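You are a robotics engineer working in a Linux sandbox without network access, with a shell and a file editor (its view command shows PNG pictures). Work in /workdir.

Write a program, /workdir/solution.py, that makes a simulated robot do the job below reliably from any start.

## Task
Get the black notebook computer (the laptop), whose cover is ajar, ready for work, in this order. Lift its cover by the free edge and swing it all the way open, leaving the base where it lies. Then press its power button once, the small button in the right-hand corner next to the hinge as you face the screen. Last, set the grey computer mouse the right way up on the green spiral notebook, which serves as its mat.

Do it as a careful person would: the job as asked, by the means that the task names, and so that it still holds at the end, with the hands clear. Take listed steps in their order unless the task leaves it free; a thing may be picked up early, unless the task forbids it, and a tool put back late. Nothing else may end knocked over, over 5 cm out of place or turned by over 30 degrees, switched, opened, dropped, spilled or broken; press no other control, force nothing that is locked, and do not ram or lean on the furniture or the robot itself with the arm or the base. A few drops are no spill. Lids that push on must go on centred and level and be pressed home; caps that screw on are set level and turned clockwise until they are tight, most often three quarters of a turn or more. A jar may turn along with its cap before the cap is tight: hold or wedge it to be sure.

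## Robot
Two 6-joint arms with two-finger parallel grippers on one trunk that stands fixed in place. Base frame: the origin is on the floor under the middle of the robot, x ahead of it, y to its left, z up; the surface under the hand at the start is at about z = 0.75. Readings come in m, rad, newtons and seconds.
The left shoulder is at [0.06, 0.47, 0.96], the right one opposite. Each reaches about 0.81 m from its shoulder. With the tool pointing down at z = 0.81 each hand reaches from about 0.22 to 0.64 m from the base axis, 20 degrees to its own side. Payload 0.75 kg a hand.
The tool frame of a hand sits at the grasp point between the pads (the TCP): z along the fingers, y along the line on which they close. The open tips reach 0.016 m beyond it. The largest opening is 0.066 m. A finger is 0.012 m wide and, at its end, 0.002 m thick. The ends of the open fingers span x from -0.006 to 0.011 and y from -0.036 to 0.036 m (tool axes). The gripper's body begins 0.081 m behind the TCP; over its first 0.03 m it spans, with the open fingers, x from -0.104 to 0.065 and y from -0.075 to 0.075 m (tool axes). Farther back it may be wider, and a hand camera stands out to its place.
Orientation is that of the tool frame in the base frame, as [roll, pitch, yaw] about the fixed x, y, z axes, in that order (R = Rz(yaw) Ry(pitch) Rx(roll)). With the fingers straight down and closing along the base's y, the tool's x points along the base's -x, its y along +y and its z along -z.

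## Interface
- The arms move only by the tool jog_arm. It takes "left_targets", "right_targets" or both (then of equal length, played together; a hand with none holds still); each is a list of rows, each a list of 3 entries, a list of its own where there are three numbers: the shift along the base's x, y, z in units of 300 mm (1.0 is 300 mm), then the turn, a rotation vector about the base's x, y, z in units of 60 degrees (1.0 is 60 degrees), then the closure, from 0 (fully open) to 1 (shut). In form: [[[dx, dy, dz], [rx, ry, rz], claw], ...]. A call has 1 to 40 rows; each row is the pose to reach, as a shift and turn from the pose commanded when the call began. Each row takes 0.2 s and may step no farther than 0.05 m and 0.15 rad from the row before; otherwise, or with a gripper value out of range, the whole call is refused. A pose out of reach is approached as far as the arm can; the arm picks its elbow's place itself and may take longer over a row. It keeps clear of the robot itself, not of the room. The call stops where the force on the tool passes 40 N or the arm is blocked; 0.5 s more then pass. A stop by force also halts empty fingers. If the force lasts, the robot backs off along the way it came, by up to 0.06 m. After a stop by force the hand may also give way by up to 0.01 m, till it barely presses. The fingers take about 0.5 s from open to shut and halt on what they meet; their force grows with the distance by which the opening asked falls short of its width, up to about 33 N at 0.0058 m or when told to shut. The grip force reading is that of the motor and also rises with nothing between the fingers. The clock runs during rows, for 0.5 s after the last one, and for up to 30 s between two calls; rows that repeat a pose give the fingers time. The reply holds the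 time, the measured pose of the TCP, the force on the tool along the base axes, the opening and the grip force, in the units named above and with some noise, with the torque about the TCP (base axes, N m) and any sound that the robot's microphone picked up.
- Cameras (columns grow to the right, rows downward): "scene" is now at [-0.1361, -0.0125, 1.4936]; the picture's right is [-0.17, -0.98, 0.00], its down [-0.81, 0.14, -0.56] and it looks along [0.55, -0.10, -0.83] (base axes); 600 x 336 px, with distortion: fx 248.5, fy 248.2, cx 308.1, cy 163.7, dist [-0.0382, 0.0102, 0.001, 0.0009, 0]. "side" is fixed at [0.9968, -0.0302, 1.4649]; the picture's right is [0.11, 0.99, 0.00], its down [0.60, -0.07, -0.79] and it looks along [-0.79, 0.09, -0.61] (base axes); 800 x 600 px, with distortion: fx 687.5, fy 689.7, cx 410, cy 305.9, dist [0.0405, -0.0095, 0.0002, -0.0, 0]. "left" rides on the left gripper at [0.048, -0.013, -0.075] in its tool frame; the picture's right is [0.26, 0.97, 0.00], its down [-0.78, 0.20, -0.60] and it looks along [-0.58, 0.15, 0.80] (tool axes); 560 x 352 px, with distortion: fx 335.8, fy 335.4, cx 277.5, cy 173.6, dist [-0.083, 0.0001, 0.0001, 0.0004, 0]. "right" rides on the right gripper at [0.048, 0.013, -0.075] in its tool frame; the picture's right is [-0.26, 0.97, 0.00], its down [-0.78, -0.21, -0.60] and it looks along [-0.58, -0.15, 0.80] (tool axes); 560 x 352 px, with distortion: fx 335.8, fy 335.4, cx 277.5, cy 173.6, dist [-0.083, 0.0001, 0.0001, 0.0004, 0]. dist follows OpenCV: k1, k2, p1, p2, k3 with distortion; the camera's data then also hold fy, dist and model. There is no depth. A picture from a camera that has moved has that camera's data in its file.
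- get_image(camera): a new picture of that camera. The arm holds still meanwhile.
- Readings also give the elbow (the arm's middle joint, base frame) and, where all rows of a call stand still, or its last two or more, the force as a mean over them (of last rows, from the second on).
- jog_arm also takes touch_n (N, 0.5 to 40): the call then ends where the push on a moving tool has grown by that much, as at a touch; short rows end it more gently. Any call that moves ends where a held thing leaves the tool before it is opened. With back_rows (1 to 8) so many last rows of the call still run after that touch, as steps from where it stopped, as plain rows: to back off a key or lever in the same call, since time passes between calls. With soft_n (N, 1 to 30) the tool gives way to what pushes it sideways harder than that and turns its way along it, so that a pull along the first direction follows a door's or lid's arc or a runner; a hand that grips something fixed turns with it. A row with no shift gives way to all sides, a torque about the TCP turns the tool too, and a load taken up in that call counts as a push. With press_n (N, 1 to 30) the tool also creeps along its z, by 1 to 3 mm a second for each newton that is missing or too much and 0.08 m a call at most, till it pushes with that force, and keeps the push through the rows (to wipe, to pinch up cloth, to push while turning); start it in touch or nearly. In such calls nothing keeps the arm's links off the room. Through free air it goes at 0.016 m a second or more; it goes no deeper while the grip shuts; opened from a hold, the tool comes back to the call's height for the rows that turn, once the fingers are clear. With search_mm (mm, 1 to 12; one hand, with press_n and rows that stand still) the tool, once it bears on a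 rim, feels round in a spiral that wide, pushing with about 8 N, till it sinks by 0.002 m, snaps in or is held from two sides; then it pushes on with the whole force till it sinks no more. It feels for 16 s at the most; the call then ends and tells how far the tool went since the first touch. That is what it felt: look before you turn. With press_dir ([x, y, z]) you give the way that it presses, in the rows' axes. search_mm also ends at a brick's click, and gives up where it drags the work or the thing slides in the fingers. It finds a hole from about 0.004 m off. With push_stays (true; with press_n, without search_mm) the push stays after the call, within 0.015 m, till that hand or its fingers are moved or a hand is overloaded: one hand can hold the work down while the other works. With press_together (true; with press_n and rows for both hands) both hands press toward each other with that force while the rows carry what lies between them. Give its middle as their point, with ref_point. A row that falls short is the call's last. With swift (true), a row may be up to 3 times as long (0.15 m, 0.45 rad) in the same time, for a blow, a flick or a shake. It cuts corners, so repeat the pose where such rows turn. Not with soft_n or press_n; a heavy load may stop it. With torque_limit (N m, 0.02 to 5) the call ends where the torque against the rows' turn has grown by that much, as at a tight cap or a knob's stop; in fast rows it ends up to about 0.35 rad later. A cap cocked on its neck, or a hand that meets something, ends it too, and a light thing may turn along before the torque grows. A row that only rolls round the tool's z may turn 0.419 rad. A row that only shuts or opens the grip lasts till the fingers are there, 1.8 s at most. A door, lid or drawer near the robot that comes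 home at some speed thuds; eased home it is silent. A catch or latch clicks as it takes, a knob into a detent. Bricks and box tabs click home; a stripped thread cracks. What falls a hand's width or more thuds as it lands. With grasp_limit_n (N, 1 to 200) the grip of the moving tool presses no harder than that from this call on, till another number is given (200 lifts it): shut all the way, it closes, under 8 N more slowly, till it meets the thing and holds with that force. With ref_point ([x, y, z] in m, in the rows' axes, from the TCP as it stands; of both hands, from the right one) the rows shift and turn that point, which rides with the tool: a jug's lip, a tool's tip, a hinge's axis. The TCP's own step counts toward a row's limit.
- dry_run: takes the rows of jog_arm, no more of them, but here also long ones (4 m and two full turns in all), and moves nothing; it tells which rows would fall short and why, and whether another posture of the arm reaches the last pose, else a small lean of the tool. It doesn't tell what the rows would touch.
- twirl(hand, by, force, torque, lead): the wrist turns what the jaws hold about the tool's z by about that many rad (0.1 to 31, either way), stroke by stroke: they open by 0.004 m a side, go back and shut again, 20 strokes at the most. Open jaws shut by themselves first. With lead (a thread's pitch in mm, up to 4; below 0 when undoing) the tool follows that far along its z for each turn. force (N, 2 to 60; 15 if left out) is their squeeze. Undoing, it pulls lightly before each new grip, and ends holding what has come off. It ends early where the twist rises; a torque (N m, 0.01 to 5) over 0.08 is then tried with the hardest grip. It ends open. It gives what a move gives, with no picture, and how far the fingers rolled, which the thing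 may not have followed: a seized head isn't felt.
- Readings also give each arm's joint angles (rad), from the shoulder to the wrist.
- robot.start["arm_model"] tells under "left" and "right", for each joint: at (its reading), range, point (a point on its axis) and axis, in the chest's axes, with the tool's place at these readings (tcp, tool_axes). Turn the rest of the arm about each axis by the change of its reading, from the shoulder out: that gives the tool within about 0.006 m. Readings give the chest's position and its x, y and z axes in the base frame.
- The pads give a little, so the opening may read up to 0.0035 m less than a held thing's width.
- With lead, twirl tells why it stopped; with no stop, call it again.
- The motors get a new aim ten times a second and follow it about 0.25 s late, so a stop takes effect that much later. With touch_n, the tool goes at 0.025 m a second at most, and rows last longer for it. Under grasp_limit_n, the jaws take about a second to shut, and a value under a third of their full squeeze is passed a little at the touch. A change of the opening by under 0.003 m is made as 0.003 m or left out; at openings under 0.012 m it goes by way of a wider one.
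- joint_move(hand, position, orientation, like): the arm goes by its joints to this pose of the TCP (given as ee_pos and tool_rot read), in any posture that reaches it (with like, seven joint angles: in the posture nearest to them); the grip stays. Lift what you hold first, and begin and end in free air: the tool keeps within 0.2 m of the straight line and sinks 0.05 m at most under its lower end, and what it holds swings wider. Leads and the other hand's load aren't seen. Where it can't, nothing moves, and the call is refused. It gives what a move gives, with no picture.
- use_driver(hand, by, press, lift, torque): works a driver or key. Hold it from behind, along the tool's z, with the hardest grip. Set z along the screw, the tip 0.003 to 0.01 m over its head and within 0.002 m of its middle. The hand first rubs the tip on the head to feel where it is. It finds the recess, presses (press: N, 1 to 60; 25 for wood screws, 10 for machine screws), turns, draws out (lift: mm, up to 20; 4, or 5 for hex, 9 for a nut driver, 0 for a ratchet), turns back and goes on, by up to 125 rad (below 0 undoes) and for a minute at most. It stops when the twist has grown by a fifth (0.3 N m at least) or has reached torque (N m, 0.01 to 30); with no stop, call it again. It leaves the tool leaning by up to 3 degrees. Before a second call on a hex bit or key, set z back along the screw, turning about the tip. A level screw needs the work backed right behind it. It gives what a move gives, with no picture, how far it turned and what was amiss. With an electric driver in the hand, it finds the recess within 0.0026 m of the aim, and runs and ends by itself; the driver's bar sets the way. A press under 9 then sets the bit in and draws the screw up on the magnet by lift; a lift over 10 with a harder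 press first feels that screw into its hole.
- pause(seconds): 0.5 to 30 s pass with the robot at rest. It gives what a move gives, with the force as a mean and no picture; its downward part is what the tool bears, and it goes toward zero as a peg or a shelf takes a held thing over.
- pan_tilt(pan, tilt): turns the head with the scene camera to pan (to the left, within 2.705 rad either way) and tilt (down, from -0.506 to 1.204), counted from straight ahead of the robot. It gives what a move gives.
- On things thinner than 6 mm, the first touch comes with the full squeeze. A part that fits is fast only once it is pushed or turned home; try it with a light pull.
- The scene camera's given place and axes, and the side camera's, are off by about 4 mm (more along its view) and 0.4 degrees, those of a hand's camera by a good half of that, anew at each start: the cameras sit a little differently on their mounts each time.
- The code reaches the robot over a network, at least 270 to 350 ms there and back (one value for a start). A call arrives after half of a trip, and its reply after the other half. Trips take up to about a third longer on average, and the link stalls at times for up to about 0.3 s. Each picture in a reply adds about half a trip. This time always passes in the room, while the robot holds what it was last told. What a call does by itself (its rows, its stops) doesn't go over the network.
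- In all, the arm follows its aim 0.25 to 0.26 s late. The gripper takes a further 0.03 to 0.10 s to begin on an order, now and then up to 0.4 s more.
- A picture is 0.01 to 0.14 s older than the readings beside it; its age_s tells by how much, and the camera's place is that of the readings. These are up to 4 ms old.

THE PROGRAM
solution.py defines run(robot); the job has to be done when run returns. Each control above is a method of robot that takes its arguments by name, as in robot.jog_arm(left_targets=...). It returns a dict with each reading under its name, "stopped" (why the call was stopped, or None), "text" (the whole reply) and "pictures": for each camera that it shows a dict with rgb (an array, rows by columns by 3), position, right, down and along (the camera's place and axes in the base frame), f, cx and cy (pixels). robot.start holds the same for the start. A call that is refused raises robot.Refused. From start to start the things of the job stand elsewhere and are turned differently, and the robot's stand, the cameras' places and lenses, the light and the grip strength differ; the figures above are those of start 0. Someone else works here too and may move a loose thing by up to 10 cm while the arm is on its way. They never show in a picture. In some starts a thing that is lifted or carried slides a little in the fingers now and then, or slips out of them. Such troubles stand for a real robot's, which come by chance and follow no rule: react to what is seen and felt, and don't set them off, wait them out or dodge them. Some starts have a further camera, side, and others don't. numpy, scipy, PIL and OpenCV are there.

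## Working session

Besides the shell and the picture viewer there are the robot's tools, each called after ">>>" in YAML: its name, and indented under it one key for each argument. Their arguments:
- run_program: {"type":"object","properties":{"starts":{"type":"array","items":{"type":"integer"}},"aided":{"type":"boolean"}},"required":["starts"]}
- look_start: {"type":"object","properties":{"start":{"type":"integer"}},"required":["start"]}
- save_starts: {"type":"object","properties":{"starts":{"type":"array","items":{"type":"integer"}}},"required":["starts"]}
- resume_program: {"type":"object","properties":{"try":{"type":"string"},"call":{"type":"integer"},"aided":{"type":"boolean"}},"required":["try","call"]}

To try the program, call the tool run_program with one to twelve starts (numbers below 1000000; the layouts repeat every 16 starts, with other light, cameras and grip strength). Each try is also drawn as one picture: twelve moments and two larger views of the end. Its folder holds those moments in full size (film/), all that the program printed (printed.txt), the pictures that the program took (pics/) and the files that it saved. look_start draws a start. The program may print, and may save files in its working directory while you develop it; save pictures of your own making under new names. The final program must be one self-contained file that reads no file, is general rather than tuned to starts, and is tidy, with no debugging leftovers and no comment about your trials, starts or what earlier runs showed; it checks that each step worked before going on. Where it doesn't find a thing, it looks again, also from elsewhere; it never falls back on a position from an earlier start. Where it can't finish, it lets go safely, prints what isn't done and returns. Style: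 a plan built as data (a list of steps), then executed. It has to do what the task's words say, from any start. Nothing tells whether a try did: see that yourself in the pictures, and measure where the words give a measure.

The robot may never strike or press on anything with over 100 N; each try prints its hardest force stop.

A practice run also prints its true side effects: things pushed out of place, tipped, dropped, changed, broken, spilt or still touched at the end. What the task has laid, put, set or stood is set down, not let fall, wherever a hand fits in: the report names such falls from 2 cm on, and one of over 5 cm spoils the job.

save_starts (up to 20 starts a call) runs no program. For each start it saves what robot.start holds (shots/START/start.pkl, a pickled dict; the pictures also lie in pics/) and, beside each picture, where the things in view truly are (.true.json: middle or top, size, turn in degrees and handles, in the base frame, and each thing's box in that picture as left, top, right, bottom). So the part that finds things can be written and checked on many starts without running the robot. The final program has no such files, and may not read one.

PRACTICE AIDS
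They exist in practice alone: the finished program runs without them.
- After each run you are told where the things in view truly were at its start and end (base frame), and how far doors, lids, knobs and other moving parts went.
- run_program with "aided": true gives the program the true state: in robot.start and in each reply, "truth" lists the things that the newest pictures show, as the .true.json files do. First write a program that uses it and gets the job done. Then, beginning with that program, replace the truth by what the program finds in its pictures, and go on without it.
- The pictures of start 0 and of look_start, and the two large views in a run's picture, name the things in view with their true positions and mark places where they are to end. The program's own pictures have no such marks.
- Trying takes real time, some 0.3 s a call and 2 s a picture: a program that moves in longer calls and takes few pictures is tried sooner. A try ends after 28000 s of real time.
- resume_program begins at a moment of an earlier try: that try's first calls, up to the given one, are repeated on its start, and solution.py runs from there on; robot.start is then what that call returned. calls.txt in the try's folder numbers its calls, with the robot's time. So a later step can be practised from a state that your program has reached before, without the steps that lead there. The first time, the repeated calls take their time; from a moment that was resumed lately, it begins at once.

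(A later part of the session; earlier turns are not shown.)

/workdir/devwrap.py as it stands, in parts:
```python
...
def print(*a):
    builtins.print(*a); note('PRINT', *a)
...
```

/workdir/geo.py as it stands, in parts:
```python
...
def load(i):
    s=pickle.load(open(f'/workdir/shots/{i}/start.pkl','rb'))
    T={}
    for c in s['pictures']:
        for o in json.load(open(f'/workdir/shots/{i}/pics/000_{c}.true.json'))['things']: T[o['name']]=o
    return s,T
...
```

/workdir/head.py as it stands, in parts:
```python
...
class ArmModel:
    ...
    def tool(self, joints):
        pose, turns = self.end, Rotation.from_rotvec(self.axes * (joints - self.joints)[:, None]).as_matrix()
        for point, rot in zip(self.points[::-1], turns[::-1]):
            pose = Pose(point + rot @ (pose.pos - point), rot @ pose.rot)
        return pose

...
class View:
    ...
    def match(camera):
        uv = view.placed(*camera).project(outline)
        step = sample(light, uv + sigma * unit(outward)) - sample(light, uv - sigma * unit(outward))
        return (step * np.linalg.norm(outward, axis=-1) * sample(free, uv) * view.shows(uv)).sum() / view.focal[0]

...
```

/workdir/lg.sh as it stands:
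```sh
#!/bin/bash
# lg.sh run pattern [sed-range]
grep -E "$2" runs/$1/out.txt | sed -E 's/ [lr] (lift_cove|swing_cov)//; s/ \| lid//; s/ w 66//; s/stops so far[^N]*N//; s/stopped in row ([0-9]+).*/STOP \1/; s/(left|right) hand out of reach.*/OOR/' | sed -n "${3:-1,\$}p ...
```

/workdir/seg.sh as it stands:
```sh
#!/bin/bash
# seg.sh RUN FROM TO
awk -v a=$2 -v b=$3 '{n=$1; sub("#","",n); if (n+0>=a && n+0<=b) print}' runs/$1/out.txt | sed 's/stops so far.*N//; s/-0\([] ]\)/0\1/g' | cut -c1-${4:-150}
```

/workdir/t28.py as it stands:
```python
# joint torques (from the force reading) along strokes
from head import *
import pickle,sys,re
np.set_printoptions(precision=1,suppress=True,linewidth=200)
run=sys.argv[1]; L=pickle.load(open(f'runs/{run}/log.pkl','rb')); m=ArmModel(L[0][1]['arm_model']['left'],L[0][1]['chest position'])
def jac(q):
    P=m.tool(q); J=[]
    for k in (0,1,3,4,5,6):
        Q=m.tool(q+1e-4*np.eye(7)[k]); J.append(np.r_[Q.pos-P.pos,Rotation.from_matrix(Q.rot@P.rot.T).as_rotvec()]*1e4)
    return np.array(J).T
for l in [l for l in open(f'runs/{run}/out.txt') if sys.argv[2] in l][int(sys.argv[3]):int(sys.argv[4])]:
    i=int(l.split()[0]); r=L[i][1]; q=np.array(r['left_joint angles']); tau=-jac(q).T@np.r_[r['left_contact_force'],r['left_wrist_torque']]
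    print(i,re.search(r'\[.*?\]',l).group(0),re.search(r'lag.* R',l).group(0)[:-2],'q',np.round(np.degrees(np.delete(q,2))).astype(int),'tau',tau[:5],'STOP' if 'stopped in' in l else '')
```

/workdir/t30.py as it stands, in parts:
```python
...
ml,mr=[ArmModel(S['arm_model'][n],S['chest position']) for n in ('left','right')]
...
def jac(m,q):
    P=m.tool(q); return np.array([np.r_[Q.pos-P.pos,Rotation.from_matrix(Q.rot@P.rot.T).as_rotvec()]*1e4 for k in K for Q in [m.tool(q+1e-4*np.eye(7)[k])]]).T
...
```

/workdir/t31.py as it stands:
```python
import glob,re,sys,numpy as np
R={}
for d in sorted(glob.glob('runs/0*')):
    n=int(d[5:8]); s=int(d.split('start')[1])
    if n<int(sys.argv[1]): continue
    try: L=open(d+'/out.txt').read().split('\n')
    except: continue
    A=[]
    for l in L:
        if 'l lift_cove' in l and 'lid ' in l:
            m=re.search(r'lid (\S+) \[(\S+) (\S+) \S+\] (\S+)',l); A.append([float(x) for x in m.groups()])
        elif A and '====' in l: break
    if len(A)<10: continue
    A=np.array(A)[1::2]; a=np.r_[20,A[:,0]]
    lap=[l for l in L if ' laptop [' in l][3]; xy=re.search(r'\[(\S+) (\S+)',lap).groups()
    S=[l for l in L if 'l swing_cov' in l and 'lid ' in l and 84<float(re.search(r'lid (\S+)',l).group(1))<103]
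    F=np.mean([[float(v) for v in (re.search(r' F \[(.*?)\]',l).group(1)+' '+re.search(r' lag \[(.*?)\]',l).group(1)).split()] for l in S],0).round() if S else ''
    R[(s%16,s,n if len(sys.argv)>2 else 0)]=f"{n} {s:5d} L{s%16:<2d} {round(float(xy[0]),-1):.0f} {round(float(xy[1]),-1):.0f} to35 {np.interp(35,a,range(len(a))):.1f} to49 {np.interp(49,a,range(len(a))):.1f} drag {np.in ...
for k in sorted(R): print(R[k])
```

>>> run_program:
  starts: [2004,2020,2002,125]
  aided: true

```text
start 2004: the program ran to its end; ended at 272 s after 156 calls; force stops 2, the hardest at 40 N; side effects: none; picture: runs/041_start2004/film.png
truly, at the start (base frame, m): laptop lid middle [0.432, -0.13, 0.813], turned to 20.0 degrees (shut 0.0, open 105.0); computer mouse middle [0.332, 0.226, 0.769], turned 171.0 degrees; notebook middle [0.495, 0.17, 0.756], turned -90.0 degrees; laptop middle [0.425, -0.13, 0.76], turned 90.0 degrees
truly, at the end (base frame, m): laptop lid middle [0.568, -0.134, 0.888], turned to 102.7 degrees (shut 0.0, open 105.0); computer mouse middle [0.332, 0.226, 0.769], turned 171.0 degrees; notebook middle [0.495, 0.17, 0.756], turned -90.0 degrees; Menu key middle [0.578, 0.466, 0.772], slid to -0.0 (shut 0.0, open 0.004); right Ctrl key middle [0.577, 0.443, 0.772], slid to -0.0 (shut 0.0, open 0.004); Fn key middle [0.579, 0.489, 0.772], slid to -0.0 (shut 0.0, open 0.004); Left key middle [0.577, 0.417, 0.772], slid to -0.0 (shut 0.0, open 0.004); right Alt key middle [0.579, 0.513, 0.772], slid to -0.0 (shut 0.0, open 0.004); Down key middle [0.576, 0.398, 0.772], slid to -0.0 (shut 0.0, open 0.004); Right key middle [0.576, 0.38, 0.772], slid to -0.0 (shut 0.0, open 0.004); right Shift key middle [0.597, 0.456, 0.772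], slid to -0.0 (shut 0.0, open 0.004); slash key middle [0.597, 0.491, 0.772], slid to -0.0 (shut 0.0, open 0.004); number pad 0 key middle [0.575, 0.347, 0.772], slid to -0.0 (shut 0.0, open 0.004); Up key middle [0.595, 0.398, 0.772], slid to -0.0 (shut 0.0, open 0.004); Space key middle [0.581, 0.583, 0.772], slid to -0.0 (shut 0.0, open 0.004); number pad dot key middle [0.574, 0.319, 0.772], slid to -0.0 (shut 0.0, open 0.004)
truly, parts that move: laptop lid turns from 0 (shut) to 105 (open) degrees: 20 at the start, 19.8 to 102.7 on the way, 102.7 at the end; Menu key slides from 0 (shut) to 4 (open) mm: -0 at the start, -0 to -0 on the way, -0 at the end; right Ctrl key slides from 0 (shut) to 4 (open) mm: -0 at the start, -0 to -0 on the way, -0 at the end; Fn key slides from 0 (shut) to 4 (open) mm: -0 at the start, -0 to -0 on the way, -0 at the end; Left key slides from 0 (shut) to 4 (open) mm: -0 at the start, -0 to -0 on the way, -0 at the end; right Alt key slides from 0 (shut) to 4 (open) mm: -0 at the start, -0 to -0 on the way, -0 at the end; Down key slides from 0 (shut) to 4 (open) mm: -0 at the start, -0 to -0 on the way, -0 at the end; Right key slides from 0 (shut) to 4 (open) mm: -0 at the start, -0 to -0 on the way, -0 at the end
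Trying to swing the cover all the way open: stopped in row 6 (left hand): the force on the tool passed its limit at 40 N (the readings are from after the stop); the commanded pose is now the measured one.

start 2020: the program ran to its end; ended at 214 s after 125 calls; force stops 0; side effects: none; picture: runs/041_start2020/film.png
truly, at the start (base frame, m): laptop lid middle [0.432, -0.13, 0.813], turned to 20.0 degrees (shut 0.0, open 105.0); computer mouse middle [0.332, 0.226, 0.769], turned 171.0 degrees; notebook middle [0.495, 0.17, 0.756], turned -90.0 degrees; laptop middle [0.425, -0.13, 0.76], turned 90.0 degrees
truly, at the end (base frame, m): laptop lid middle [0.581, -0.14, 0.888], turned to 102.1 degrees (shut 0.0, open 105.0); computer mouse middle [0.332, 0.226, 0.769], turned 171.0 degrees; notebook middle [0.495, 0.17, 0.756], turned -90.0 degrees; Menu key middle [0.578, 0.466, 0.772], slid to -0.0 (shut 0.0, open 0.004); right Ctrl key middle [0.577, 0.443, 0.772], slid to -0.0 (shut 0.0, open 0.004); Fn key middle [0.579, 0.489, 0.772], slid to -0.0 (shut 0.0, open 0.004); Left key middle [0.577, 0.417, 0.772], slid to -0.0 (shut 0.0, open 0.004); right Alt key middle [0.579, 0.513, 0.772], slid to -0.0 (shut 0.0, open 0.004); Down key middle [0.576, 0.398, 0.772], slid to -0.0 (shut 0.0, open 0.004); Right key middle [0.576, 0.38, 0.772], slid to -0.0 (shut 0.0, open 0.004); right Shift key middle [0.597, 0.456, 0.772], slid to -0.0 (shut 0.0, open 0.004); slash key middle [0.597, 0.491, 0.772], slid to -0.0 (shut 0.0, open 0.004); dot key middle [0.598, 0.51, 0.772], slid to -0.0 (shut 0.0, open 0.004); number pad 0 key middle [0.575, 0.347, 0.772], slid to -0.0 (shut 0.0, open 0.004); Space key middle [0.581, 0.583, 0.772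], slid to -0.0 (shut 0.0, open 0.004); Up key middle [0.595, 0.398, 0.772], slid to -0.0 (shut 0.0, open 0.004)
truly, parts that move: laptop lid turns from 0 (shut) to 105 (open) degrees: 20 at the start, 19.8 to 102.1 on the way, 102.1 at the end; Menu key slides from 0 (shut) to 4 (open) mm: -0 at the start, -0 to -0 on the way, -0 at the end; right Ctrl key slides from 0 (shut) to 4 (open) mm: -0 at the start, -0 to -0 on the way, -0 at the end; Fn key slides from 0 (shut) to 4 (open) mm: -0 at the start, -0 to -0 on the way, -0 at the end; Left key slides from 0 (shut) to 4 (open) mm: -0 at the start, -0 to -0 on the way, -0 at the end; right Alt key slides from 0 (shut) to 4 (open) mm: -0 at the start, -0 to -0 on the way, -0 at the end; Down key slides from 0 (shut) to 4 (open) mm: -0 at the start, -0 to -0 on the way, -0 at the end; Right key slides from 0 (shut) to 4 (open) mm: -0 at the start, -0 to -0 on the way, -0 at the end

start 2002: the program ran to its end; ended at 256 s after 144 calls; force stops 2, the hardest at 54 N; side effects: laptop lid is still touched; picture: runs/041_start2002/film.png
truly, at the start (base frame, m): laptop lid middle [0.382, -0.03, 0.813], turned to 20.0 degrees (shut 0.0, open 105.0); computer mouse middle [0.282, 0.36, 0.769], turned 9.0 degrees; notebook middle [0.445, 0.27, 0.756], turned -90.0 degrees; laptop middle [0.375, -0.03, 0.76], turned 90.0 degrees
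truly, at the end (base frame, m): laptop lid middle [0.469, -0.017, 0.89], turned to 82.0 degrees (shut 0.0, open 105.0); laptop power button middle [0.466, -0.176, 0.766], slid to -0.0 (shut 0.0, open 0.002); computer mouse middle [0.282, 0.36, 0.769], turned 9.0 degrees; notebook middle [0.445, 0.27, 0.756], turned -90.0 degrees; laptop middle [0.367, -0.02, 0.76], turned 92.0 degrees; bottle cap middle [0.59, -0.69, 0.966], turned -90.0 degrees; plastic wrapper middle [0.732, 0.025, 0.761], its own corners [[0.712, 0.169, 0.778], [0.741, -0.118, 0.777], [0.752, -0.119, 0.778], [0.723, 0.168, 0.777]], 52% lying open; number pad Enter key middle [0.533, 0.4, 0.772], slid to -0.0 (shut 0.0, open 0.004); number pad plus key middle [0.57, 0.399, 0.772], slid to -0.0 (shut 0.0, open 0.004); empty water bottle middle [0.59, -0.69, 0.86], turned -90.0 degrees; number pad dot key middle [0.524, 0.419, 0.772], slid to -0.0 (shut 0.0, open 0.004); number pad 3 key middle [0.543, 0.418, 0.772], slid to -0.0 (shut 0.0, open 0.004); number pad minus key middle [0.599, 0.398, 0.772], slid to -0.0 (shut 0.0, open 0.004); thick black cable middle [0.73, 0.263, 0.754]; number pad 6 key middle [0.562, 0.418, 0.772], slid to -0.0 (shut 0.0, open 0.004); number pad 9 key middle [0.58, 0.417, 0.772], slid to -0.0 (shut 0.0, open 0.004)
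truly, parts that move: laptop lid turns from 0 (shut) to 105 (open) degrees: 20 at the start, 19.8 to 82 on the way, 82 at the end; Right key slides from 0 (shut) to 4 (open) mm: -0 at the start, -0 to -0 on the way, -0 at the end; number pad 0 key slides from 0 (shut) to 4 (open) mm: -0 at the start, -0 to -0 on the way, -0 at the end; Down key slides from 0 (shut) to 4 (open) mm: -0 at the start, -0 to -0 on the way, -0 at the end; number pad dot key slides from 0 (shut) to 4 (open) mm: -0 at the start, -0 to -0 on the way, -0 at the end; Left key slides from 0 (shut) to 4 (open) mm: -0 at the start, -0 to -0 on the way, -0 at the end; right Ctrl key slides from 0 (shut) to 4 (open) mm: -0 at the start, -0 to -0 on the way, -0 at the end; number pad Enter key slides from 0 (shut) to 4 (open) mm: -0 at the start, -0 to -0 on the way, -0 at the end
Trying to swing the cover all the way open: stopped in row 6 (left hand): the force on the tool passed its limit at 40 N (the readings are from after the stop); the commanded pose is now the measured one.
Trying to swing the cover all the way open: stopped in row 5 (right hand): the arm was blocked (hand on something outside); the commanded pose is now the measured one.

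start 125: the program ran to its end; ended at 263 s after 144 calls; force stops 1, the hardest at 40 N; side effects: none; picture: runs/041_start125/film.png
truly, at the start (base frame, m): laptop lid middle [0.332, -0.13, 0.813], turned to 20.0 degrees (shut 0.0, open 105.0); computer mouse middle [0.245, 0.15, 0.769], turned 0.0 degrees; notebook middle [0.41, 0.169, 0.756], turned 98.0 degrees; laptop middle [0.325, -0.13, 0.76], turned 90.0 degrees
truly, at the end (base frame, m): laptop lid middle [0.415, -0.124, 0.887], turned to 74.8 degrees (shut 0.0, open 105.0); laptop power button middle [0.422, -0.282, 0.766], slid to -0.0 (shut 0.0, open 0.002); computer mouse middle [0.245, 0.15, 0.769], turned 0.0 degrees; notebook middle [0.41, 0.169, 0.756], turned 98.0 degrees; Menu key middle [0.478, 0.466, 0.772], slid to -0.0 (shut 0.0, open 0.004); right Ctrl key middle [0.477, 0.443, 0.772], slid to -0.0 (shut 0.0, open 0.004); Fn key middle [0.479, 0.49, 0.772], slid to -0.0 (shut 0.0, open 0.004); Left key middle [0.477, 0.417, 0.772], slid to -0.0 (shut 0.0, open 0.004); right Alt key middle [0.479, 0.513, 0.772], slid to -0.0 (shut 0.0, open 0.004); Down key middle [0.476, 0.398, 0.772], slid to -0.0 (shut 0.0, open 0.004); Right key middle [0.476, 0.38, 0.772], slid to -0.0 (shut 0.0, open 0.004); right Shift key middle [0.496, 0.456, 0.772], slid to -0.0 (shut 0.0, open 0.004); slash key middle [0.497, 0.491, 0.772], slid to -0.0 (shut 0.0, open 0.004); Up key middle [0.495, 0.398, 0.772], slid to -0.0 (shut 0.0, open 0.004); number pad 0 key middle [0.475, 0.347, 0.772], slid to -0.0 (shut 0.0, open 0.004); Enter key middle [0.515, 0.451, 0.772], slid to -0.0 (shut 0.0, open 0.004)
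truly, parts that move: laptop lid turns from 0 (shut) to 105 (open) degrees: 20 at the start, 19.8 to 74.8 on the way, 74.8 at the end; Menu key slides from 0 (shut) to 4 (open) mm: -0 at the start, -0 to -0 on the way, -0 at the end; right Ctrl key slides from 0 (shut) to 4 (open) mm: -0 at the start, -0 to -0 on the way, -0 at the end; Fn key slides from 0 (shut) to 4 (open) mm: -0 at the start, -0 to -0 on the way, -0 at the end; Left key slides from 0 (shut) to 4 (open) mm: -0 at the start, -0 to -0 on the way, -0 at the end; right Alt key slides from 0 (shut) to 4 (open) mm: -0 at the start, -0 to -0 on the way, -0 at the end; Down key slides from 0 (shut) to 4 (open) mm: -0 at the start, -0 to -0 on the way, -0 at the end; Right key slides from 0 (shut) to 4 (open) mm: -0 at the start, -0 to -0 on the way, -0 at the end
Trying to swing the cover all the way open: stopped in row 2 (left hand): the force on the tool passed its limit at 40 N (the readings are from after the stop); the commanded pose is now the measured one.
Trying to swing the cover all the way open: stopped in row 3 (right hand): the arm was blocked (hand on something outside); the commanded pose is now the measured one.
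```

```bash
cd /workdir && python3 t31.py 41; for r in 041_start2020 041_start2002 041_start125 ; do echo $r; ./lg.sh $r "swing_cov|hold_base" | cut -c1-170; done; python3 t28.py 041_start2002 "l swing_cov" 0 30 | sed 's/lag.* q / q /'; ./seg.sh 041_start2002 112 150 | grep -vE "PRINT" | cut -c1-130
```

```text
41  2002 L2  490 -20 to35 3.5 to49 6.6 drag [1. 1. 1. 1.] end [50.7  1.   0.  -0. ] 
41  2004 L4  540 -130 to35 5.5 to49 10.0 drag [2. 2. 4. 6.] end [48.4  6.  -4.  -1.1] [-21.  12.   3.  17.  17.   9.]
41  2020 L4  520 -130 to35 6.0 to49 12.0 drag [ 2.  5.  8. 12.] end [47.8 12.  -9.  -2.9] [-23.  12.   4.  18.  18.  11.]
41   125 L13 440 -140 to35 5.3 to49 10.5 drag [0. 0. 0. 0.] end [50.1  0.   0.  -0. ] 
041_start2020
94 [364 -12 782] e [3 4 -20] 2 lag [-2 -3 22] F [-5 -6 23] w 0 47.7 [13 -8 0] -3.4
95 [363 -11 782] e [15 0 -0] 2 lag [-16 -3 22] F [11 4 20] w 0 47.7 [13 -8 0] -3.4
100 [434 13 963] e [-13 -7 -26] 3 lag [15 2 35] F [-22 20 -8] 48.4 [14 -8 0] -3.4 R [364 -11 782] [11 3 22]
101 [447 14 976] e [-2 -6 -14] 1 lag [18 8 50] F [-17 10 -14] 53.4 [14 -8 0] -4.0 R [365 -10 782] [5 -2 22]
102 [465 14 998] e [-1 -4 -4] 1 lag [19 13 53] F [-17 7 -16] 61.0 [14 -8 0] -4.0 R [365 -10 782] [4 -4 22]
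103 [491 17 1035] e [1 -1 22] 2 lag [17 14 32] F [-19 13 -6] 71.5 [14 -8 0] -4.0 R [366 -10 782] [4 -5 21]
104 [522 12 1038] e [-3 -3 13] 1 lag [21 17 19] F [-24 15 -1] 79.5 [15 -8 0] -4.0 R [366 -10 782] [5 -4 24]
105 [553 12 1033] e [-0 -2 4] 1 lag [21 19 15] F [-24 14 2] 87.8 [15 -8 0] -4.0 R [366 -10 782] [5 -4 24]
106 [582 9 1032] e [0 -3 3] 1 lag [21 22 12] F [-25 11 4] 96.0 [15 -8 0] -4.0 R [366 -10 782] [5 -3 23]
107 [598 8 1029] e [-1 -3 4] 1 lag [22 25 9] F [-25 9 6] 100.6 [15 -8 0] -4.0 R [366 -10 782] [4 -4 24]
108 [602 8 1028] e [-3 -3 4] 1 lag [25 28 5] F [-25 8 6] 101.9 [15 -8 0] -4.0 R [366 -10 782] [4 -5 24]
109 [602 9 1025] e [0 1 -13] 4 lag [0 -2 13] F [-14 18 1] 102.0 [15 -8 0] -4.0 R [366 -10 782] [4 -9 26]
041_start2002
85 [295 49 789] e [3 5 -15] 2 lag [0 -4 17] F [-4 -7 21] w 0 50.6 [2 1 0] -0.6
86 [295 50 789] e [15 0 0] 2 lag [-15 -4 17] F [10 5 22] w 0 50.6 [3 2 0] -0.6
91 [374 78 964] e [-13 -5 -31] 4 lag [16 3 38] F [-15 6 -11] 50.6 [3 1 0] -1.1 R [296 50 789] [7 1 20]
92 [386 80 975] e [0 -4 -21] 3 lag [16 7 59] F [-7 -11 -24] 55.0 [4 2 0] -1.1 R [296 51 789] [4 -4 22]
93 [404 81 992] e [3 -2 -12] 1 lag [13 10 71] F [-3 -14 -30] 62.2 [4 2 0] -1.1 R [296 51 789] [3 -7 22]
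94 [427 82 1033] e [1 -1 17] 2 lag [11 11 53] F [-10 -2 -17] 72.3 [4 2 0] -1.1 R [296 51 789] [4 -8 22]
95 [467 95 1070] e [8 12 44] 5 lag [3 -1 10] F [-9 11 -0] 73.1 [4 2 0] -1.1 R [296 51 789] [3 -8 24]
96 [500 80 1050] e [-2 -1 21] 3 lag [4 -0 -10] F [-10 11 11] w 64 73.1 [4 2 0] -1.1 R [297 51 789] [3 -7 23]
97 [514 75 1054] e [-15 -6 28] 2 lag [18 6 -38] F [11 -9 2] w 65 74.5 [8 -3 0] -2.9 R [299 51 789] [3 5 0]  STOP 6
121 [280 55 789] e [3 5 -14] 2 lag [1 -4 17] F [-4 -7 21] w 0 72.1 [-9 14 0] 1.7 
122 [280 55 790] e [15 1 0] 2 lag [-15 -5 17] F [9 6 21] w 0 72.1 [-9 14 0] 1.1 
127 [430 81 1014] e [-15 -13 -12] 3 lag [17 10 20] F [-20 9 -3] 75.8 [-7 14 0] 0.6 R [282 57 789] [9 5 19] 
128 [447 87 1029] e [-8 -6 1] 1 lag [25 16 19] F [5 -6 2] 82.0 [-6 14 0] 0.6 R [282 58 789] [7 -4 24]  STOP 5
041_start125
91 [232 -52 781] e [1 4 -20] 1 lag [-0 -3 21] F [-4 -12 25] w 0 50.0 [1 2 0] -0.6
92 [232 -51 781] e [15 1 0] 2 lag [-15 -4 21] F [10 -4 26] w 0 50.0 [1 3 0] -0.6
97 [315 -27 968] e [-14 -9 -30] 3 lag [16 5 40] F [-12 3 -13] 49.9 [1 3 0] -0.6 R [232 -51 781] [10 -4 22]
98 [324 -25 974] e [-5 -8 -24] 3 lag [21 12 64] F [-10 -9 -23] 52.5 [2 3 0] -1.1 R [233 -50 781] [6 -8 24]
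99 [341 -24 987] e [2 -6 -17] 1 lag [19 17 81] F [-4 -23 -30] 58.2 [3 4 0] -1.7 R [233 -48 781] [6 -11 26]
100 [344 -24 990] e [-16 -6 -24] 2 lag [35 23 105] F [2 -4 2] 59.3 [3 4 0] -1.7 R [233 -48 781] [-1 -1 2]  STOP 2
121 [243 -44 781] e [1 4 -19] 2 lag [-2 -4 20] F [-3 -10 25] w 0 59.3 [3 6 0] -2.3 
122 [243 -43 781] e [15 1 -0] 2 lag [-16 -4 21] F [11 -3 24] w 0 59.2 [3 7 0] -2.3 
127 [350 -22 986] e [-16 -9 -26] 3 lag [18 6 35] F [-17 9 -10] 59.3 [4 6 0] -2.3 R [243 -43 781] [8 -4 22] 
128 [365 -21 996] e [-3 -7 -16] 2 lag [21 13 51] F [-12 3 -18] 64.1 [5 7 0] -2.9 R [244 -41 781] [7 -6 22] 
129 [388 -18 1019] e [1 -4 -1] 0 lag [21 17 51] F [-11 -3 -15] 72.1 [5 7 0] -2.9 R [244 -40 781] [6 -9 25] 
130 [392 -18 1025] e [-22 -4 -2] 4 lag [43 20 53] F [1 -3 1] 74.8 [5 7 0] -2.9 R [244 -40 781] [7 -10 28]  STOP 3
91 [374 78 964]  q [ 61   9 118 -91  23  30] tau [-4.1 -5.8 -8.1 -1.7  1.9] 
92 [386 80 975]  q [ 60   9 116 -91  23  29] tau [ -5.8 -11.8  -7.6  -1.7   3.4] 
93 [404 81 992]  q [ 58   9 114 -89  23  26] tau [ -5.7 -15.6  -9.7  -1.7   3.6] 
94 [427 82 1033]  q [ 56   7 109 -85  23  20] tau [-4.4 -8.6 -8.  -1.5  1.6] 
95 [467 95 1070]  q [ 52   8 105 -96  23  24] tau [ 1.   1.3 -2.8 -0.6 -0.6] 
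96 [500 80 1050]  q [  50   16  101 -108   25   32] tau [ 0.3  6.5  0.9  0.  -0.8] 
97 [514 75 1054]  q [  49   18   98 -113   26   35] tau [ 0.  -0.2  3.1  0.6  0.4] STOP
127 [430 81 1014]  q [ 56  10 110 -92  26  25] tau [-4.3 -1.  -6.  -1.5  0.8] 
128 [447 87 1029]  q [ 55  10 109 -96  27  27] tau [-0.5  0.7  2.7  0.4  0.4] STOP
112 r withdraw [309 -468 1075] e [9 2 -5] 5 lag [-5 -1 4] F [12 1 6] w 0 | lid 72.1 [-10 12 0] 1.7 
113 r withdraw [307 -469 1074] e [-2 -1 -1] 0 lag [-3 0 5] F [12 1 8] w 66 | lid 72.1 [-10 12 0] 1.7 
   #114 laptop [486.5 -17 1.7 71.9] 0.375 ERR [3.5 1 0 -0.2]
   #114 ===== swing the cover all the way open 1
   #115 laptop [486.4 -17.1 1.7 71.9] 0.392 ERR [3.4 0.9 0 -0.2]
116 r enter [225 -107 1043] e [0 -1 -4] 6 lag [0 5 7] F [-6 -12 -5] w 66 | lid 72.1 [-10 12 0] 1.7 
117 r enter [225 -105 1044] e [-1 2 1] 1 lag [1 3 6] F [-7 -12 -6] w 0 | lid 72.1 [-10 12 0] 1.7 
118 r enter [230 32 868] e [0 -3 1] 0 lag [0 7 8] F [-6 -16 1] w 0 | lid 72.1 [-10 12 0] 1.7 
119 r enter [276 53 817] e [-4 2 0] 1 lag [5 6 8] F [-8 -16 3] w 0 | lid 72.1 [-10 12 0] 1.7 
120 r enter [278 50 803] e [2 5 6] 1 lag [3 1 3] F [1 5 5] w 0 | lid 72.1 [-10 12 0] 1.7 
121 r swing_cov [280 55 789] e [3 5 -14] 2 lag [1 -4 17] F [-4 -7 21] w 0 | lid 72.1 [-9 14 0] 1.7 
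122 r swing_cov [280 55 790] e [15 1 0] 2 lag [-15 -5 17] F [9 6 21] w 0 | lid 72.1 [-9 14 0] 1.1 
123 l enter [380 85 1079] e [5 9 -3] 4 lag [-1 -4 9] F [-6 10 -3] w 66 | lid 72.0 [-9 14 0] 1.1 R [280 56 790] [9 4 21] 
124 l enter [377 73 1041] e [2 -4 9] 1 lag [-2 -1 1] F [1 -2 6] w 66 | lid 72.0 [-9 14 0] 1.1 R [280 56 790] [8 4 22] 
125 l enter [375 75 1012] e [0 -2 0] 0 lag [-2 0 1] F [1 -4 5] w 66 | lid 72.0 [-9 14 0] 1.1 R [280 56 790] [9 5 19] 
126 l enter [399 81 1003] e [-4 4 -8] 1 lag [3 -3 8] F [-8 12 1] w 66 | lid 72.0 [-9 14 0] 1.1 R [280 56 790] [10 5 21] 
127 l swing_cov [430 81 1014] e [-15 -13 -12] 3 lag [17 10 20] F [-20 9 -3] w 66 | lid 75.8 [-7 14 0] 0.6 R [282 57 789] [9 5 19] 
   #127 felt 74.9
128 l swing_cov [447 87 1029] e [-8 -6 1] 1 lag [25 16 19] F [5 -6 2] w 66 | lid 82.0 [-6 14 0] 0.6 R [282 58 789] [7 -4 24]  stop
129 l reach [447 88 1028] e [34 -5 14] 3 lag [-34 5 -14] F [-1 0 0] w 66 | lid 82.0 [-6 14 0] 0.6 R [282 58 789] [5 -4 24]  stoppe
130 l reach [447 88 1028] e [61 -4 13] 3 lag [-61 4 -13] F [0 -1 -1] w 66 | lid 82.0 [-6 14 0] 0.6 R [282 58 789] [6 -4 23]  stopp
131 l reach [447 88 1028] e [61 -4 -7] 3 lag [-61 4 7] F [-1 -1 0] w 66 | lid 82.0 [-6 14 0] 0.6 R [282 58 789] [6 -3 24]  stopped
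132 l reach [447 88 1028] e [61 -4 -57] 3 lag [-61 4 57] F [0 0 -2] w 66 | lid 82.0 [-6 14 0] 0.6 R [282 58 789] [6 -3 24]  stoppe
133 l withdraw [447 88 1028] e [147 -382 -52] 168 lag [-141 386 59] F [1 -1 0] w 66 | lid 82.0 [-6 14 0] 0.6 R [282 58 789] [6 -4 
134 l withdraw [447 88 1028] e [147 -382 -52] 168 lag [-141 386 59] F [-1 -1 -1] w 66 | lid 82.0 [-6 14 0] 0.6 R [282 58 789] [6 -
135 r reach [282 58 789] e [-6 3 0] 1 lag [6 -3 0] F [-3 -10 18] w 0 | lid 82.0 [-6 14 0] 0.6 
136 r reach [278 47 789] e [-10 -7 -30] 3 lag [16 5 29] F [3 10 2] w 0 | lid 82.0 [-8 13 0] 1.7 
137 r reach [281 44 794] e [-7 -11 -26] 4 lag [24 16 54] F [2 7 -8] w 0 | lid 82.0 [-8 13 0] 1.7 
138 r reach [287 53 817] e [-1 -2 -3] 1 lag [25 17 58] F [-2 -2 -7] w 0 | lid 82.0 [-8 13 0] 1.7 
139 r reach [237 41 876] e [7 7 9] 2 lag [17 10 48] F [7 17 -4] w 0 | lid 82.0 [-8 13 0] 1.7 
140 r reach [231 34 869] e [1 0 2] 0 lag [17 9 46] F [7 15 -4] w 0 | lid 82.0 [-8 13 0] 1.7 
141 r reach [226 -103 1050] e [1 3 3] 0 lag [17 5 41] F [2 8 -3] w 0 | lid 82.0 [-8 13 0] 1.7 
142 r withdraw [309 -468 1074] e [9 2 -6] 5 lag [-4 -1 5] F [12 1 6] w 0 | lid 82.0 [-8 13 0] 1.7 
143 r withdraw [307 -469 1075] e [-2 -1 1] 0 lag [-3 -1 4] F [8 0 3] w 66 | lid 82.0 [-8 13 0] 1.7 
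   #144 laptop [488.2 -16.6 1.1 82] 0.358 ERR [3.2 0.4 -0.6 0]
   #144 ===== swing the cover all the way open 2
```

```bash
cd /workdir && python3 - <<'E'
import pickle,numpy as np
for run,rng in (('041_start2002',[122,126,127,128,129,130,133,134,135]),('041_start125',[122,128,129,130,131,132,133,134,135,136])):
    L=pickle.load(open(f'runs/{run}/log.pkl','rb'))
    for i in rng:
        n,r=L[i]; print(i,n,r['t'],np.degrees(r['right_joint angles']).round(1),r['right_contact_force'],r['right_wrist_torque'],(r['stopped'] or '')[:75])
E
./seg.sh 041_start125 131 140 | grep -vE "PRINT" | cut -c1-130; grep -l "was blocked" runs/*/out.txt | tr '\n' ' '
```

```text
122 jog_arm 224.1 [  63.8   42.6    0.    83.    16.6   33.7 -136.1] [9.3, 5.9, 21.0] [-0.2, 0.17, 0.12] 
126 jog_arm 230.7 [  63.8   42.6    0.    83.    16.5   33.7 -136.1] [9.8, 5.3, 20.6] [-0.18, 0.17, 0.06] 
127 jog_arm 233.3 [  63.8   42.7    0.    83.    16.5   32.9 -136.1] [9.0, 5.2, 18.7] [-0.25, 0.08, 0.08] 
128 jog_arm 235.1 [  63.8   42.7    0.    83.    16.7   32.7 -136.2] [6.6, -3.5, 23.8] [0.26, -0.13, -0.11] stopped in row 5 (right hand): the arm was blocked (hand on something outsi
129 jog_arm 236.0 [  63.8   42.7    0.    83.    16.7   32.7 -136.2] [4.9, -3.6, 24.1] [0.2, -0.08, -0.11] stopped in row 1 (right hand): the arm was blocked (hand on something outsi
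130 jog_arm 237.0 [  63.8   42.7    0.    83.    16.7   32.7 -136.2] [5.7, -3.9, 22.9] [0.11, -0.07, -0.04] stopped in row 1 (right hand): the arm was blocked (hand on something outsi
133 joint_move 239.7 [  63.8   42.7    0.    83.    16.7   32.7 -136.2] [5.6, -4.0, 24.6] [-0.02, -0.01, -0.06] stopped (right hand): the arm was blocked (hand on something outside); the 
134 joint_move 240.6 [  63.8   42.7    0.    83.    16.7   32.7 -136.2] [5.5, -3.8, 24.5] [-0.04, 0.03, -0.04] stopped (right hand): the arm was blocked (hand on something outside); the 
135 jog_arm 241.7 [  63.4   43.5    0.    81.1   17.4   35.8 -138. ] [-3.0, -9.6, 18.5] [0.48, -0.47, -0.12] 
122 jog_arm 226.4 [  63.6   28.2    0.   113.3   27.8   15.1 -142.2] [10.8, -3.1, 23.7] [-0.32, 0.2, 0.21] 
128 jog_arm 237.8 [  63.7   28.4    0.   113.3   29.1   14.2 -143. ] [7.2, -5.6, 22.3] [-0.24, 0.22, 0.12] 
129 jog_arm 239.7 [  63.7   28.4    0.   113.3   29.4   14.  -143.4] [6.1, -9.2, 25.3] [-0.2, 0.2, 0.02] 
130 jog_arm 241.0 [  63.8   28.4    0.   113.3   29.4   14.  -143.4] [7.2, -10.2, 27.8] [-0.13, 0.16, -0.01] stopped in row 3 (right hand): the arm was blocked (hand on something outsi
131 jog_arm 242.3 [  63.8   28.4    0.   113.3   29.4   14.  -143.5] [6.2, -10.7, 27.9] [-0.06, 0.06, -0.03] 
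132 jog_arm 243.5 [  63.8   28.4    0.   113.3   29.4   14.  -143.5] [7.5, -7.9, 25.5] [0.03, 0.01, -0.09] 
133 jog_arm 244.6 [  63.8   28.4    0.   113.3   29.4   14.  -143.5] [6.6, -8.0, 25.0] [0.07, 0.02, -0.11] 
134 jog_arm 246.1 [  63.8   28.4    0.   113.3   29.4   14.  -143.5] [7.8, -8.1, 26.1] [0.05, 0.0, -0.12] 
135 joint_move 248.6 [  63.8   28.4    0.   113.3   29.4   14.  -143.5] [6.9, -6.5, 26.4] [-0.05, 0.14, -0.03] 
136 jog_arm 249.7 [  63.1   28.8    0.   111.8   28.8   17.4 -144.6] [0.1, -4.6, 18.6] [0.41, -0.25, -0.26] 
131 l reach [373 -14 1002] e [0 0 -10] 1 lag [0 1 9] F [6 -12 -2] w 66 | lid 74.8 [5 7 0] -2.9 R [244 -40 781] [6 -11 28] 
132 l reach [345 -13 1010] e [0 -1 -3] 1 lag [0 2 12] F [6 -15 -4] w 66 | lid 74.8 [5 7 0] -2.9 R [244 -40 781] [8 -8 26] 
133 l reach [345 -12 1029] e [0 1 -5] 1 lag [0 1 17] F [2 -1 -7] w 66 | lid 74.8 [5 7 0] -2.9 R [244 -40 781] [7 -8 25] 
134 l reach [346 -18 1084] e [1 -5 1] 1 lag [-1 4 18] F [2 -1 -7] w 66 | lid 74.8 [5 7 0] -2.9 R [244 -40 781] [8 -8 26] 
135 l withdraw [312 463 1071] e [12 -7 -9] 3 lag [-4 0 5] F [11 -1 4] w 66 | lid 74.8 [5 7 0] -2.9 R [244 -40 781] [7 -6 26] 
136 r reach [244 -40 781] e [-7 3 0] 0 lag [7 -4 0] F [0 -5 19] w 0 | lid 74.8 [5 7 0] -2.9 
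137 r reach [239 -52 781] e [-12 -8 -30] 4 lag [20 4 30] F [4 11 -2] w 0 | lid 74.8 [2 6 0] -0.6 
138 r reach [249 -54 799] e [-3 -10 -12] 2 lag [22 14 42] F [0 5 -9] w 0 | lid 74.8 [2 6 0] -0.6 
139 r reach [252 -47 808] e [0 -3 -3] 1 lag [22 18 45] F [1 0 -8] w 0 | lid 74.8 [2 6 0] -0.6 
140 r reach [200 -55 875] e [6 6 7] 2 lag [17 11 38] F [4 12 -7] w 0 | lid 74.8 [2 6 0] -0.6 
runs/018_start12/out.txt runs/025_start12/out.txt runs/029_start124/out.txt runs/041_start125/out.txt runs/041_start2002/out.txt 
```

```bash
cd /workdir && for r in 018_start12 025_start12 029_start124; do echo $r; grep -B2 -m1 "was blocked" runs/$r/out.txt | cut -c1-220; done; python3 - <<'E'
import pickle,numpy as np
L=pickle.load(open(f'runs/041_start2002/log.pkl','rb'))
for i in (97,127,128,129): print(i,[l for l in L[i][1]['text'].split('\n') if not l.startswith(('left_','right_','chest','head'))])
E
ls runs/041_start2002/film; grep -E "^(128|134|143) " runs/041_start2002/calls.txt
```

```text
018_start12
94 l swing_cov [523 -63 1028] e [-12 -12 7] 2 lag [33 26 3] F [-26 13 7] w 66 | lid 105.0 [21 -8 0] -5.7 R [286 -44 778] [5 -5 22] stops so far: 1, the hardest at 40 N
   #94 felt 101.5
95 l swing_cov [523 -65 1026] e [-12 -14 4] 2 lag [45 40 -1] F [1 -1 1] w 66 | lid 105.0 [23 -8 0] -6.3 R [287 -43 778] [-3 -8 12] stops so far: 2, the hardest at 40 N stopped in row 3 (right hand): the arm was blocked (
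025_start12
69 l reach [505 -42 1002] e [13 5 -24] 2 lag [16 19 27] F [2 -18 0] w 66 | lid 105.0 [11 -2 0] -3.4 R [267 -42 778] [1 -12 28]
70 l reach [508 -32 1019] e [17 14 -6] 2 lag [-1 5 33] F [12 -18 -3] w 66 | lid 105.0 [11 -2 0] -3.4 R [266 -42 778] [3 -8 28]
71 l reach [508 -32 1018] e [17 14 -7] 2 lag [-18 -9 39] F [-3 5 -1] w 66 | lid 105.0 [11 -2 0] -3.4 R [266 -42 778] [4 -6 23] stops so far: 1 stopped in row 1 (right hand): the arm was blocked (hand on something outside
029_start124
75 l swing_cov [506 -57 1024] e [-5 -6 2] 1 lag [28 22 3] F [-26 17 4] w 66 | lid 105.0 [10 -2 0] -2.9 R [257 -48 778] [4 -7 22]
   #75 felt 103.6
76 l swing_cov [506 -58 1023] e [-0 -1 -11] 0 lag [0 1 11] F [-1 0 -1] w 66 | lid 105.0 [10 -2 0] -3.4 R [257 -48 778] [2 -12 30] stops so far: 1 stopped in row 1 (right hand): the arm was blocked (hand on something outs
97 ['t: 179.0', "left joints allow a turn about the tool's z of: [3.665, -2.443]", 'stops so far: 1, the hardest at 40 N', 'stopped in row 6 (left hand): the force on the tool passed its limit at 40 N (the readings are from after the stop); the commanded pose is now the measured one']
127 ['t: 233.3', "left joints allow a turn about the tool's z of: [3.491, -2.618]", 'stops so far: 2, the hardest at 54 N']
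128 ['t: 235.1', "left joints allow a turn about the tool's z of: [3.491, -2.618]", 'stops so far: 3, the hardest at 54 N', 'stopped in row 5 (right hand): the arm was blocked (hand on something outside); the commanded pose is now the measured one']
129 ['t: 236.0', "left joints allow a turn about the tool's z of: [3.491, -2.618]", 'stops so far: 4, the hardest at 54 N', 'stopped in row 1 (right hand): the arm was blocked (hand on something outside); the commanded pose is now the measured one']
00_0s.png
01_16s.png
02_34s.png
03_54s.png
04_69s.png
05_86s.png
06_110s.png
07_135s.png
08_158s.png
09_199s.png
10_229s.png
11_256s.png
128 235.1 s jog_arm
134 240.6 s joint_move
143 255.1 s jog_arm
```

View /workdir/runs/041_start2002/film.png

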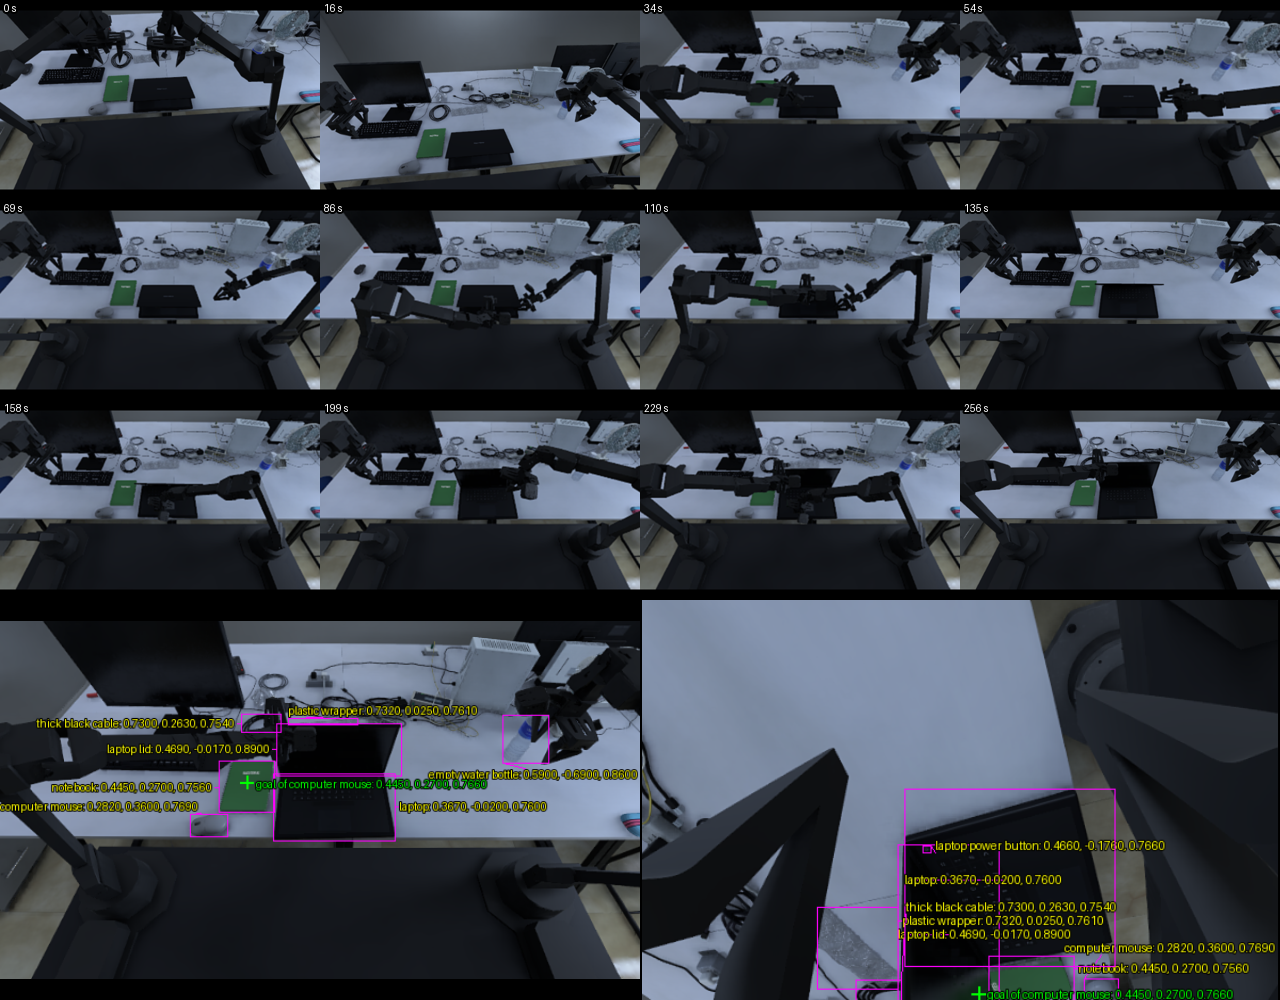

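```bash
cd /workdir && ./seg.sh 041_start2002 98 106 | grep -vE "PRINT" | cut -c1-150; cat > t34.py <<'E'
from t30 import *
import glob,re
np.set_printoptions(precision=1,suppress=True,linewidth=200)
rows=[]
for d in sorted(glob.glob('runs/0[234]*')+['runs/018_start12']):
    try: L=pickle.load(open(d+'/log.pkl','rb')); O=open(d+'/out.txt').read().split('\n')
    except: continue
    on=False; T=[]
    for l in O:
        if 'r swing_cov' in l or 'r hold_base' in l: on=True
        elif ' r reach' in l: on=False
        if on and re.match(r'\d+ [lr] ',l):
            r=L[int(l.split()[0])][1]; q=np.array(r['right_joint angles']); J=jac(mr,q); P=mr.tool(q)
            F=np.array(r['right_contact_force'])
            T.append((-(J[:3].T@F)[:5],F,'blocked' in l,l.split()[0],np.degrees(q[5])))
    if T:
        B=[t for t in T if t[2]]
        if B: print(d,'BLOCK',*B[0])
        rows.append((d,np.abs([t[0] for t in T]).max(0),T[-1][4]))
for d,m,q in rows[-26:]: print(d[5:],m,round(q))
E
python3 t34.py
```

```text
98 l reach [491 86 1050] e [6 4 24] 3 lag [-6 -4 -24] F [16 -8 13] w 64 | lid 74.3 [-6 9 0] 1.1 R [299 51 789] [4 5 0] 
99 l reach [488 85 1048] e [3 3 22] 3 lag [-9 -7 -46] F [12 -4 27] w 62 | lid 73.6 [-6 9 0] 1.1 R [299 51 789] [3 5 0] 
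100 l reach [487 85 1047] e [2 3 20] 2 lag [-12 -10 -66] F [4 4 35] w 60 | lid 73.4 [-6 9 0] 1.1 R [299 51 789] [3 5 0] 
101 l reach [484 84 1048] e [15 3 22] 2 lag [-27 -13 -88] F [-8 6 2] w 66 | lid 72.2 [-6 9 0] 1.1 R [299 51 789] [-1 0 0]  (the readings are from afte
102 l reach [479 87 1045] e [11 5 -2] 1 lag [-11 -5 1] F [10 -3 1] w 65 | lid 72.1 [-10 12 0] 1.7 R [299 51 789] [-1 0 0] 
103 l reach [470 81 1048] e [1 -1 2] 1 lag [-11 -5 0] F [14 -9 3] w 65 | lid 72.1 [-10 12 0] 1.7 R [299 51 789] [0 -1 0] 
104 l reach [462 78 1077] e [-7 -4 -20] 2 lag [-5 0 18] F [0 1 -8] w 66 | lid 72.1 [-10 12 0] 1.7 R [299 51 789] [-1 0 -1] 
105 l reach [468 80 1095] e [-1 -1 -1] 1 lag [-4 2 19] F [-2 0 -8] w 66 | lid 72.1 [-10 12 0] 1.7 R [299 51 789] [0 0 -1] 
106 l withdraw [299 474 1079] e [-1 4 -1] 4 lag [-4 0 4] F [11 -1 5] w 66 | lid 72.1 [-10 12 0] 1.7 R [299 51 789] [-1 0 0] 
runs/018_start12 BLOCK [ 0.7  4.6  0.2  0.  -0.4] [-2.6 -7.9 12.5] True 95 18.621128341751756
runs/025_start12 BLOCK [ 3.1 10.3  4.9 -0.   1.5] [ 4.3 -6.1 22.9] True 71 16.386592940741544
runs/029_start124 BLOCK [ 3.1 12.1  3.9  0.   0.8] [  1.7 -12.1  29.8] True 76 16.272001381715377
runs/041_start125 BLOCK [ 5.  12.   5.1  0.2  1.9] [  7.2 -10.2  27.8] True 130 13.980170201192086
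runs/041_start2002 BLOCK [ 4.2 13.5  7.5  0.2  1.9] [ 6.6 -3.5 23.8] True 128 32.715890101970004
030_start156 [ 2.9 11.7  6.1  0.2  1.9] 16
030_start160 [ 4.  14.1  9.2  0.4  2.9] 29
030_start161 [ 2.9 12.4  8.5  0.4  2.7] 23
030_start162 [ 2.6 13.2  8.5  0.4  2.6] 30
030_start163 [ 3.1 12.5  7.8  0.3  2.3] 21
030_start164 [ 2.7 12.6  7.6  0.4  1.9] 27
030_start166 [ 3.4 13.2  7.2  0.1  2.1] 24
037_start1001 [ 3.  12.   7.9  0.4  2.4] 27
037_start2002 [ 3.6 13.7  9.1  0.5  2.7] 34
037_start2004 [ 3.1 13.8  8.8  1.   3.1] 46
037_start2012 [ 3.4 11.6  6.4  0.2  2. ] 17
037_start2013 [ 3.5 11.8  6.2  0.2  1.8] 16
037_start2014 [ 3.6 14.2  8.1  0.3  2.7] 25
038_start2004 [ 2.8 13.   8.5  0.4  2.5] 31
038_start2020 [ 3.2 13.   9.   0.4  2.7] 33
038_start2036 [ 2.9 13.   8.6  0.4  2.6] 30
039_start2004 [ 3.3 13.3  8.8  0.6  2.6] 32
039_start2020 [ 3.3 13.4  8.9  0.4  2.7] 34
040_start2002 [ 5.9 14.7 11.3  0.4  4.2] 32
040_start2004 [ 8.6 16.1 13.6  0.5  5.5] 27
040_start2013 [ 6.  12.1  7.9  0.2  3.1] 16
040_start2020 [ 8.6 17.1 14.6  0.5  6. ] 29
041_start125 [ 5.2 12.   7.3  0.2  2.9] 14
041_start2002 [ 4.2 14.3 10.3  0.5  3.4] 33
041_start2004 [ 4.5 13.5 10.2  0.4  3.5] 27
041_start2020 [ 4.4 13.7 10.2  0.6  3.5] 28
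```

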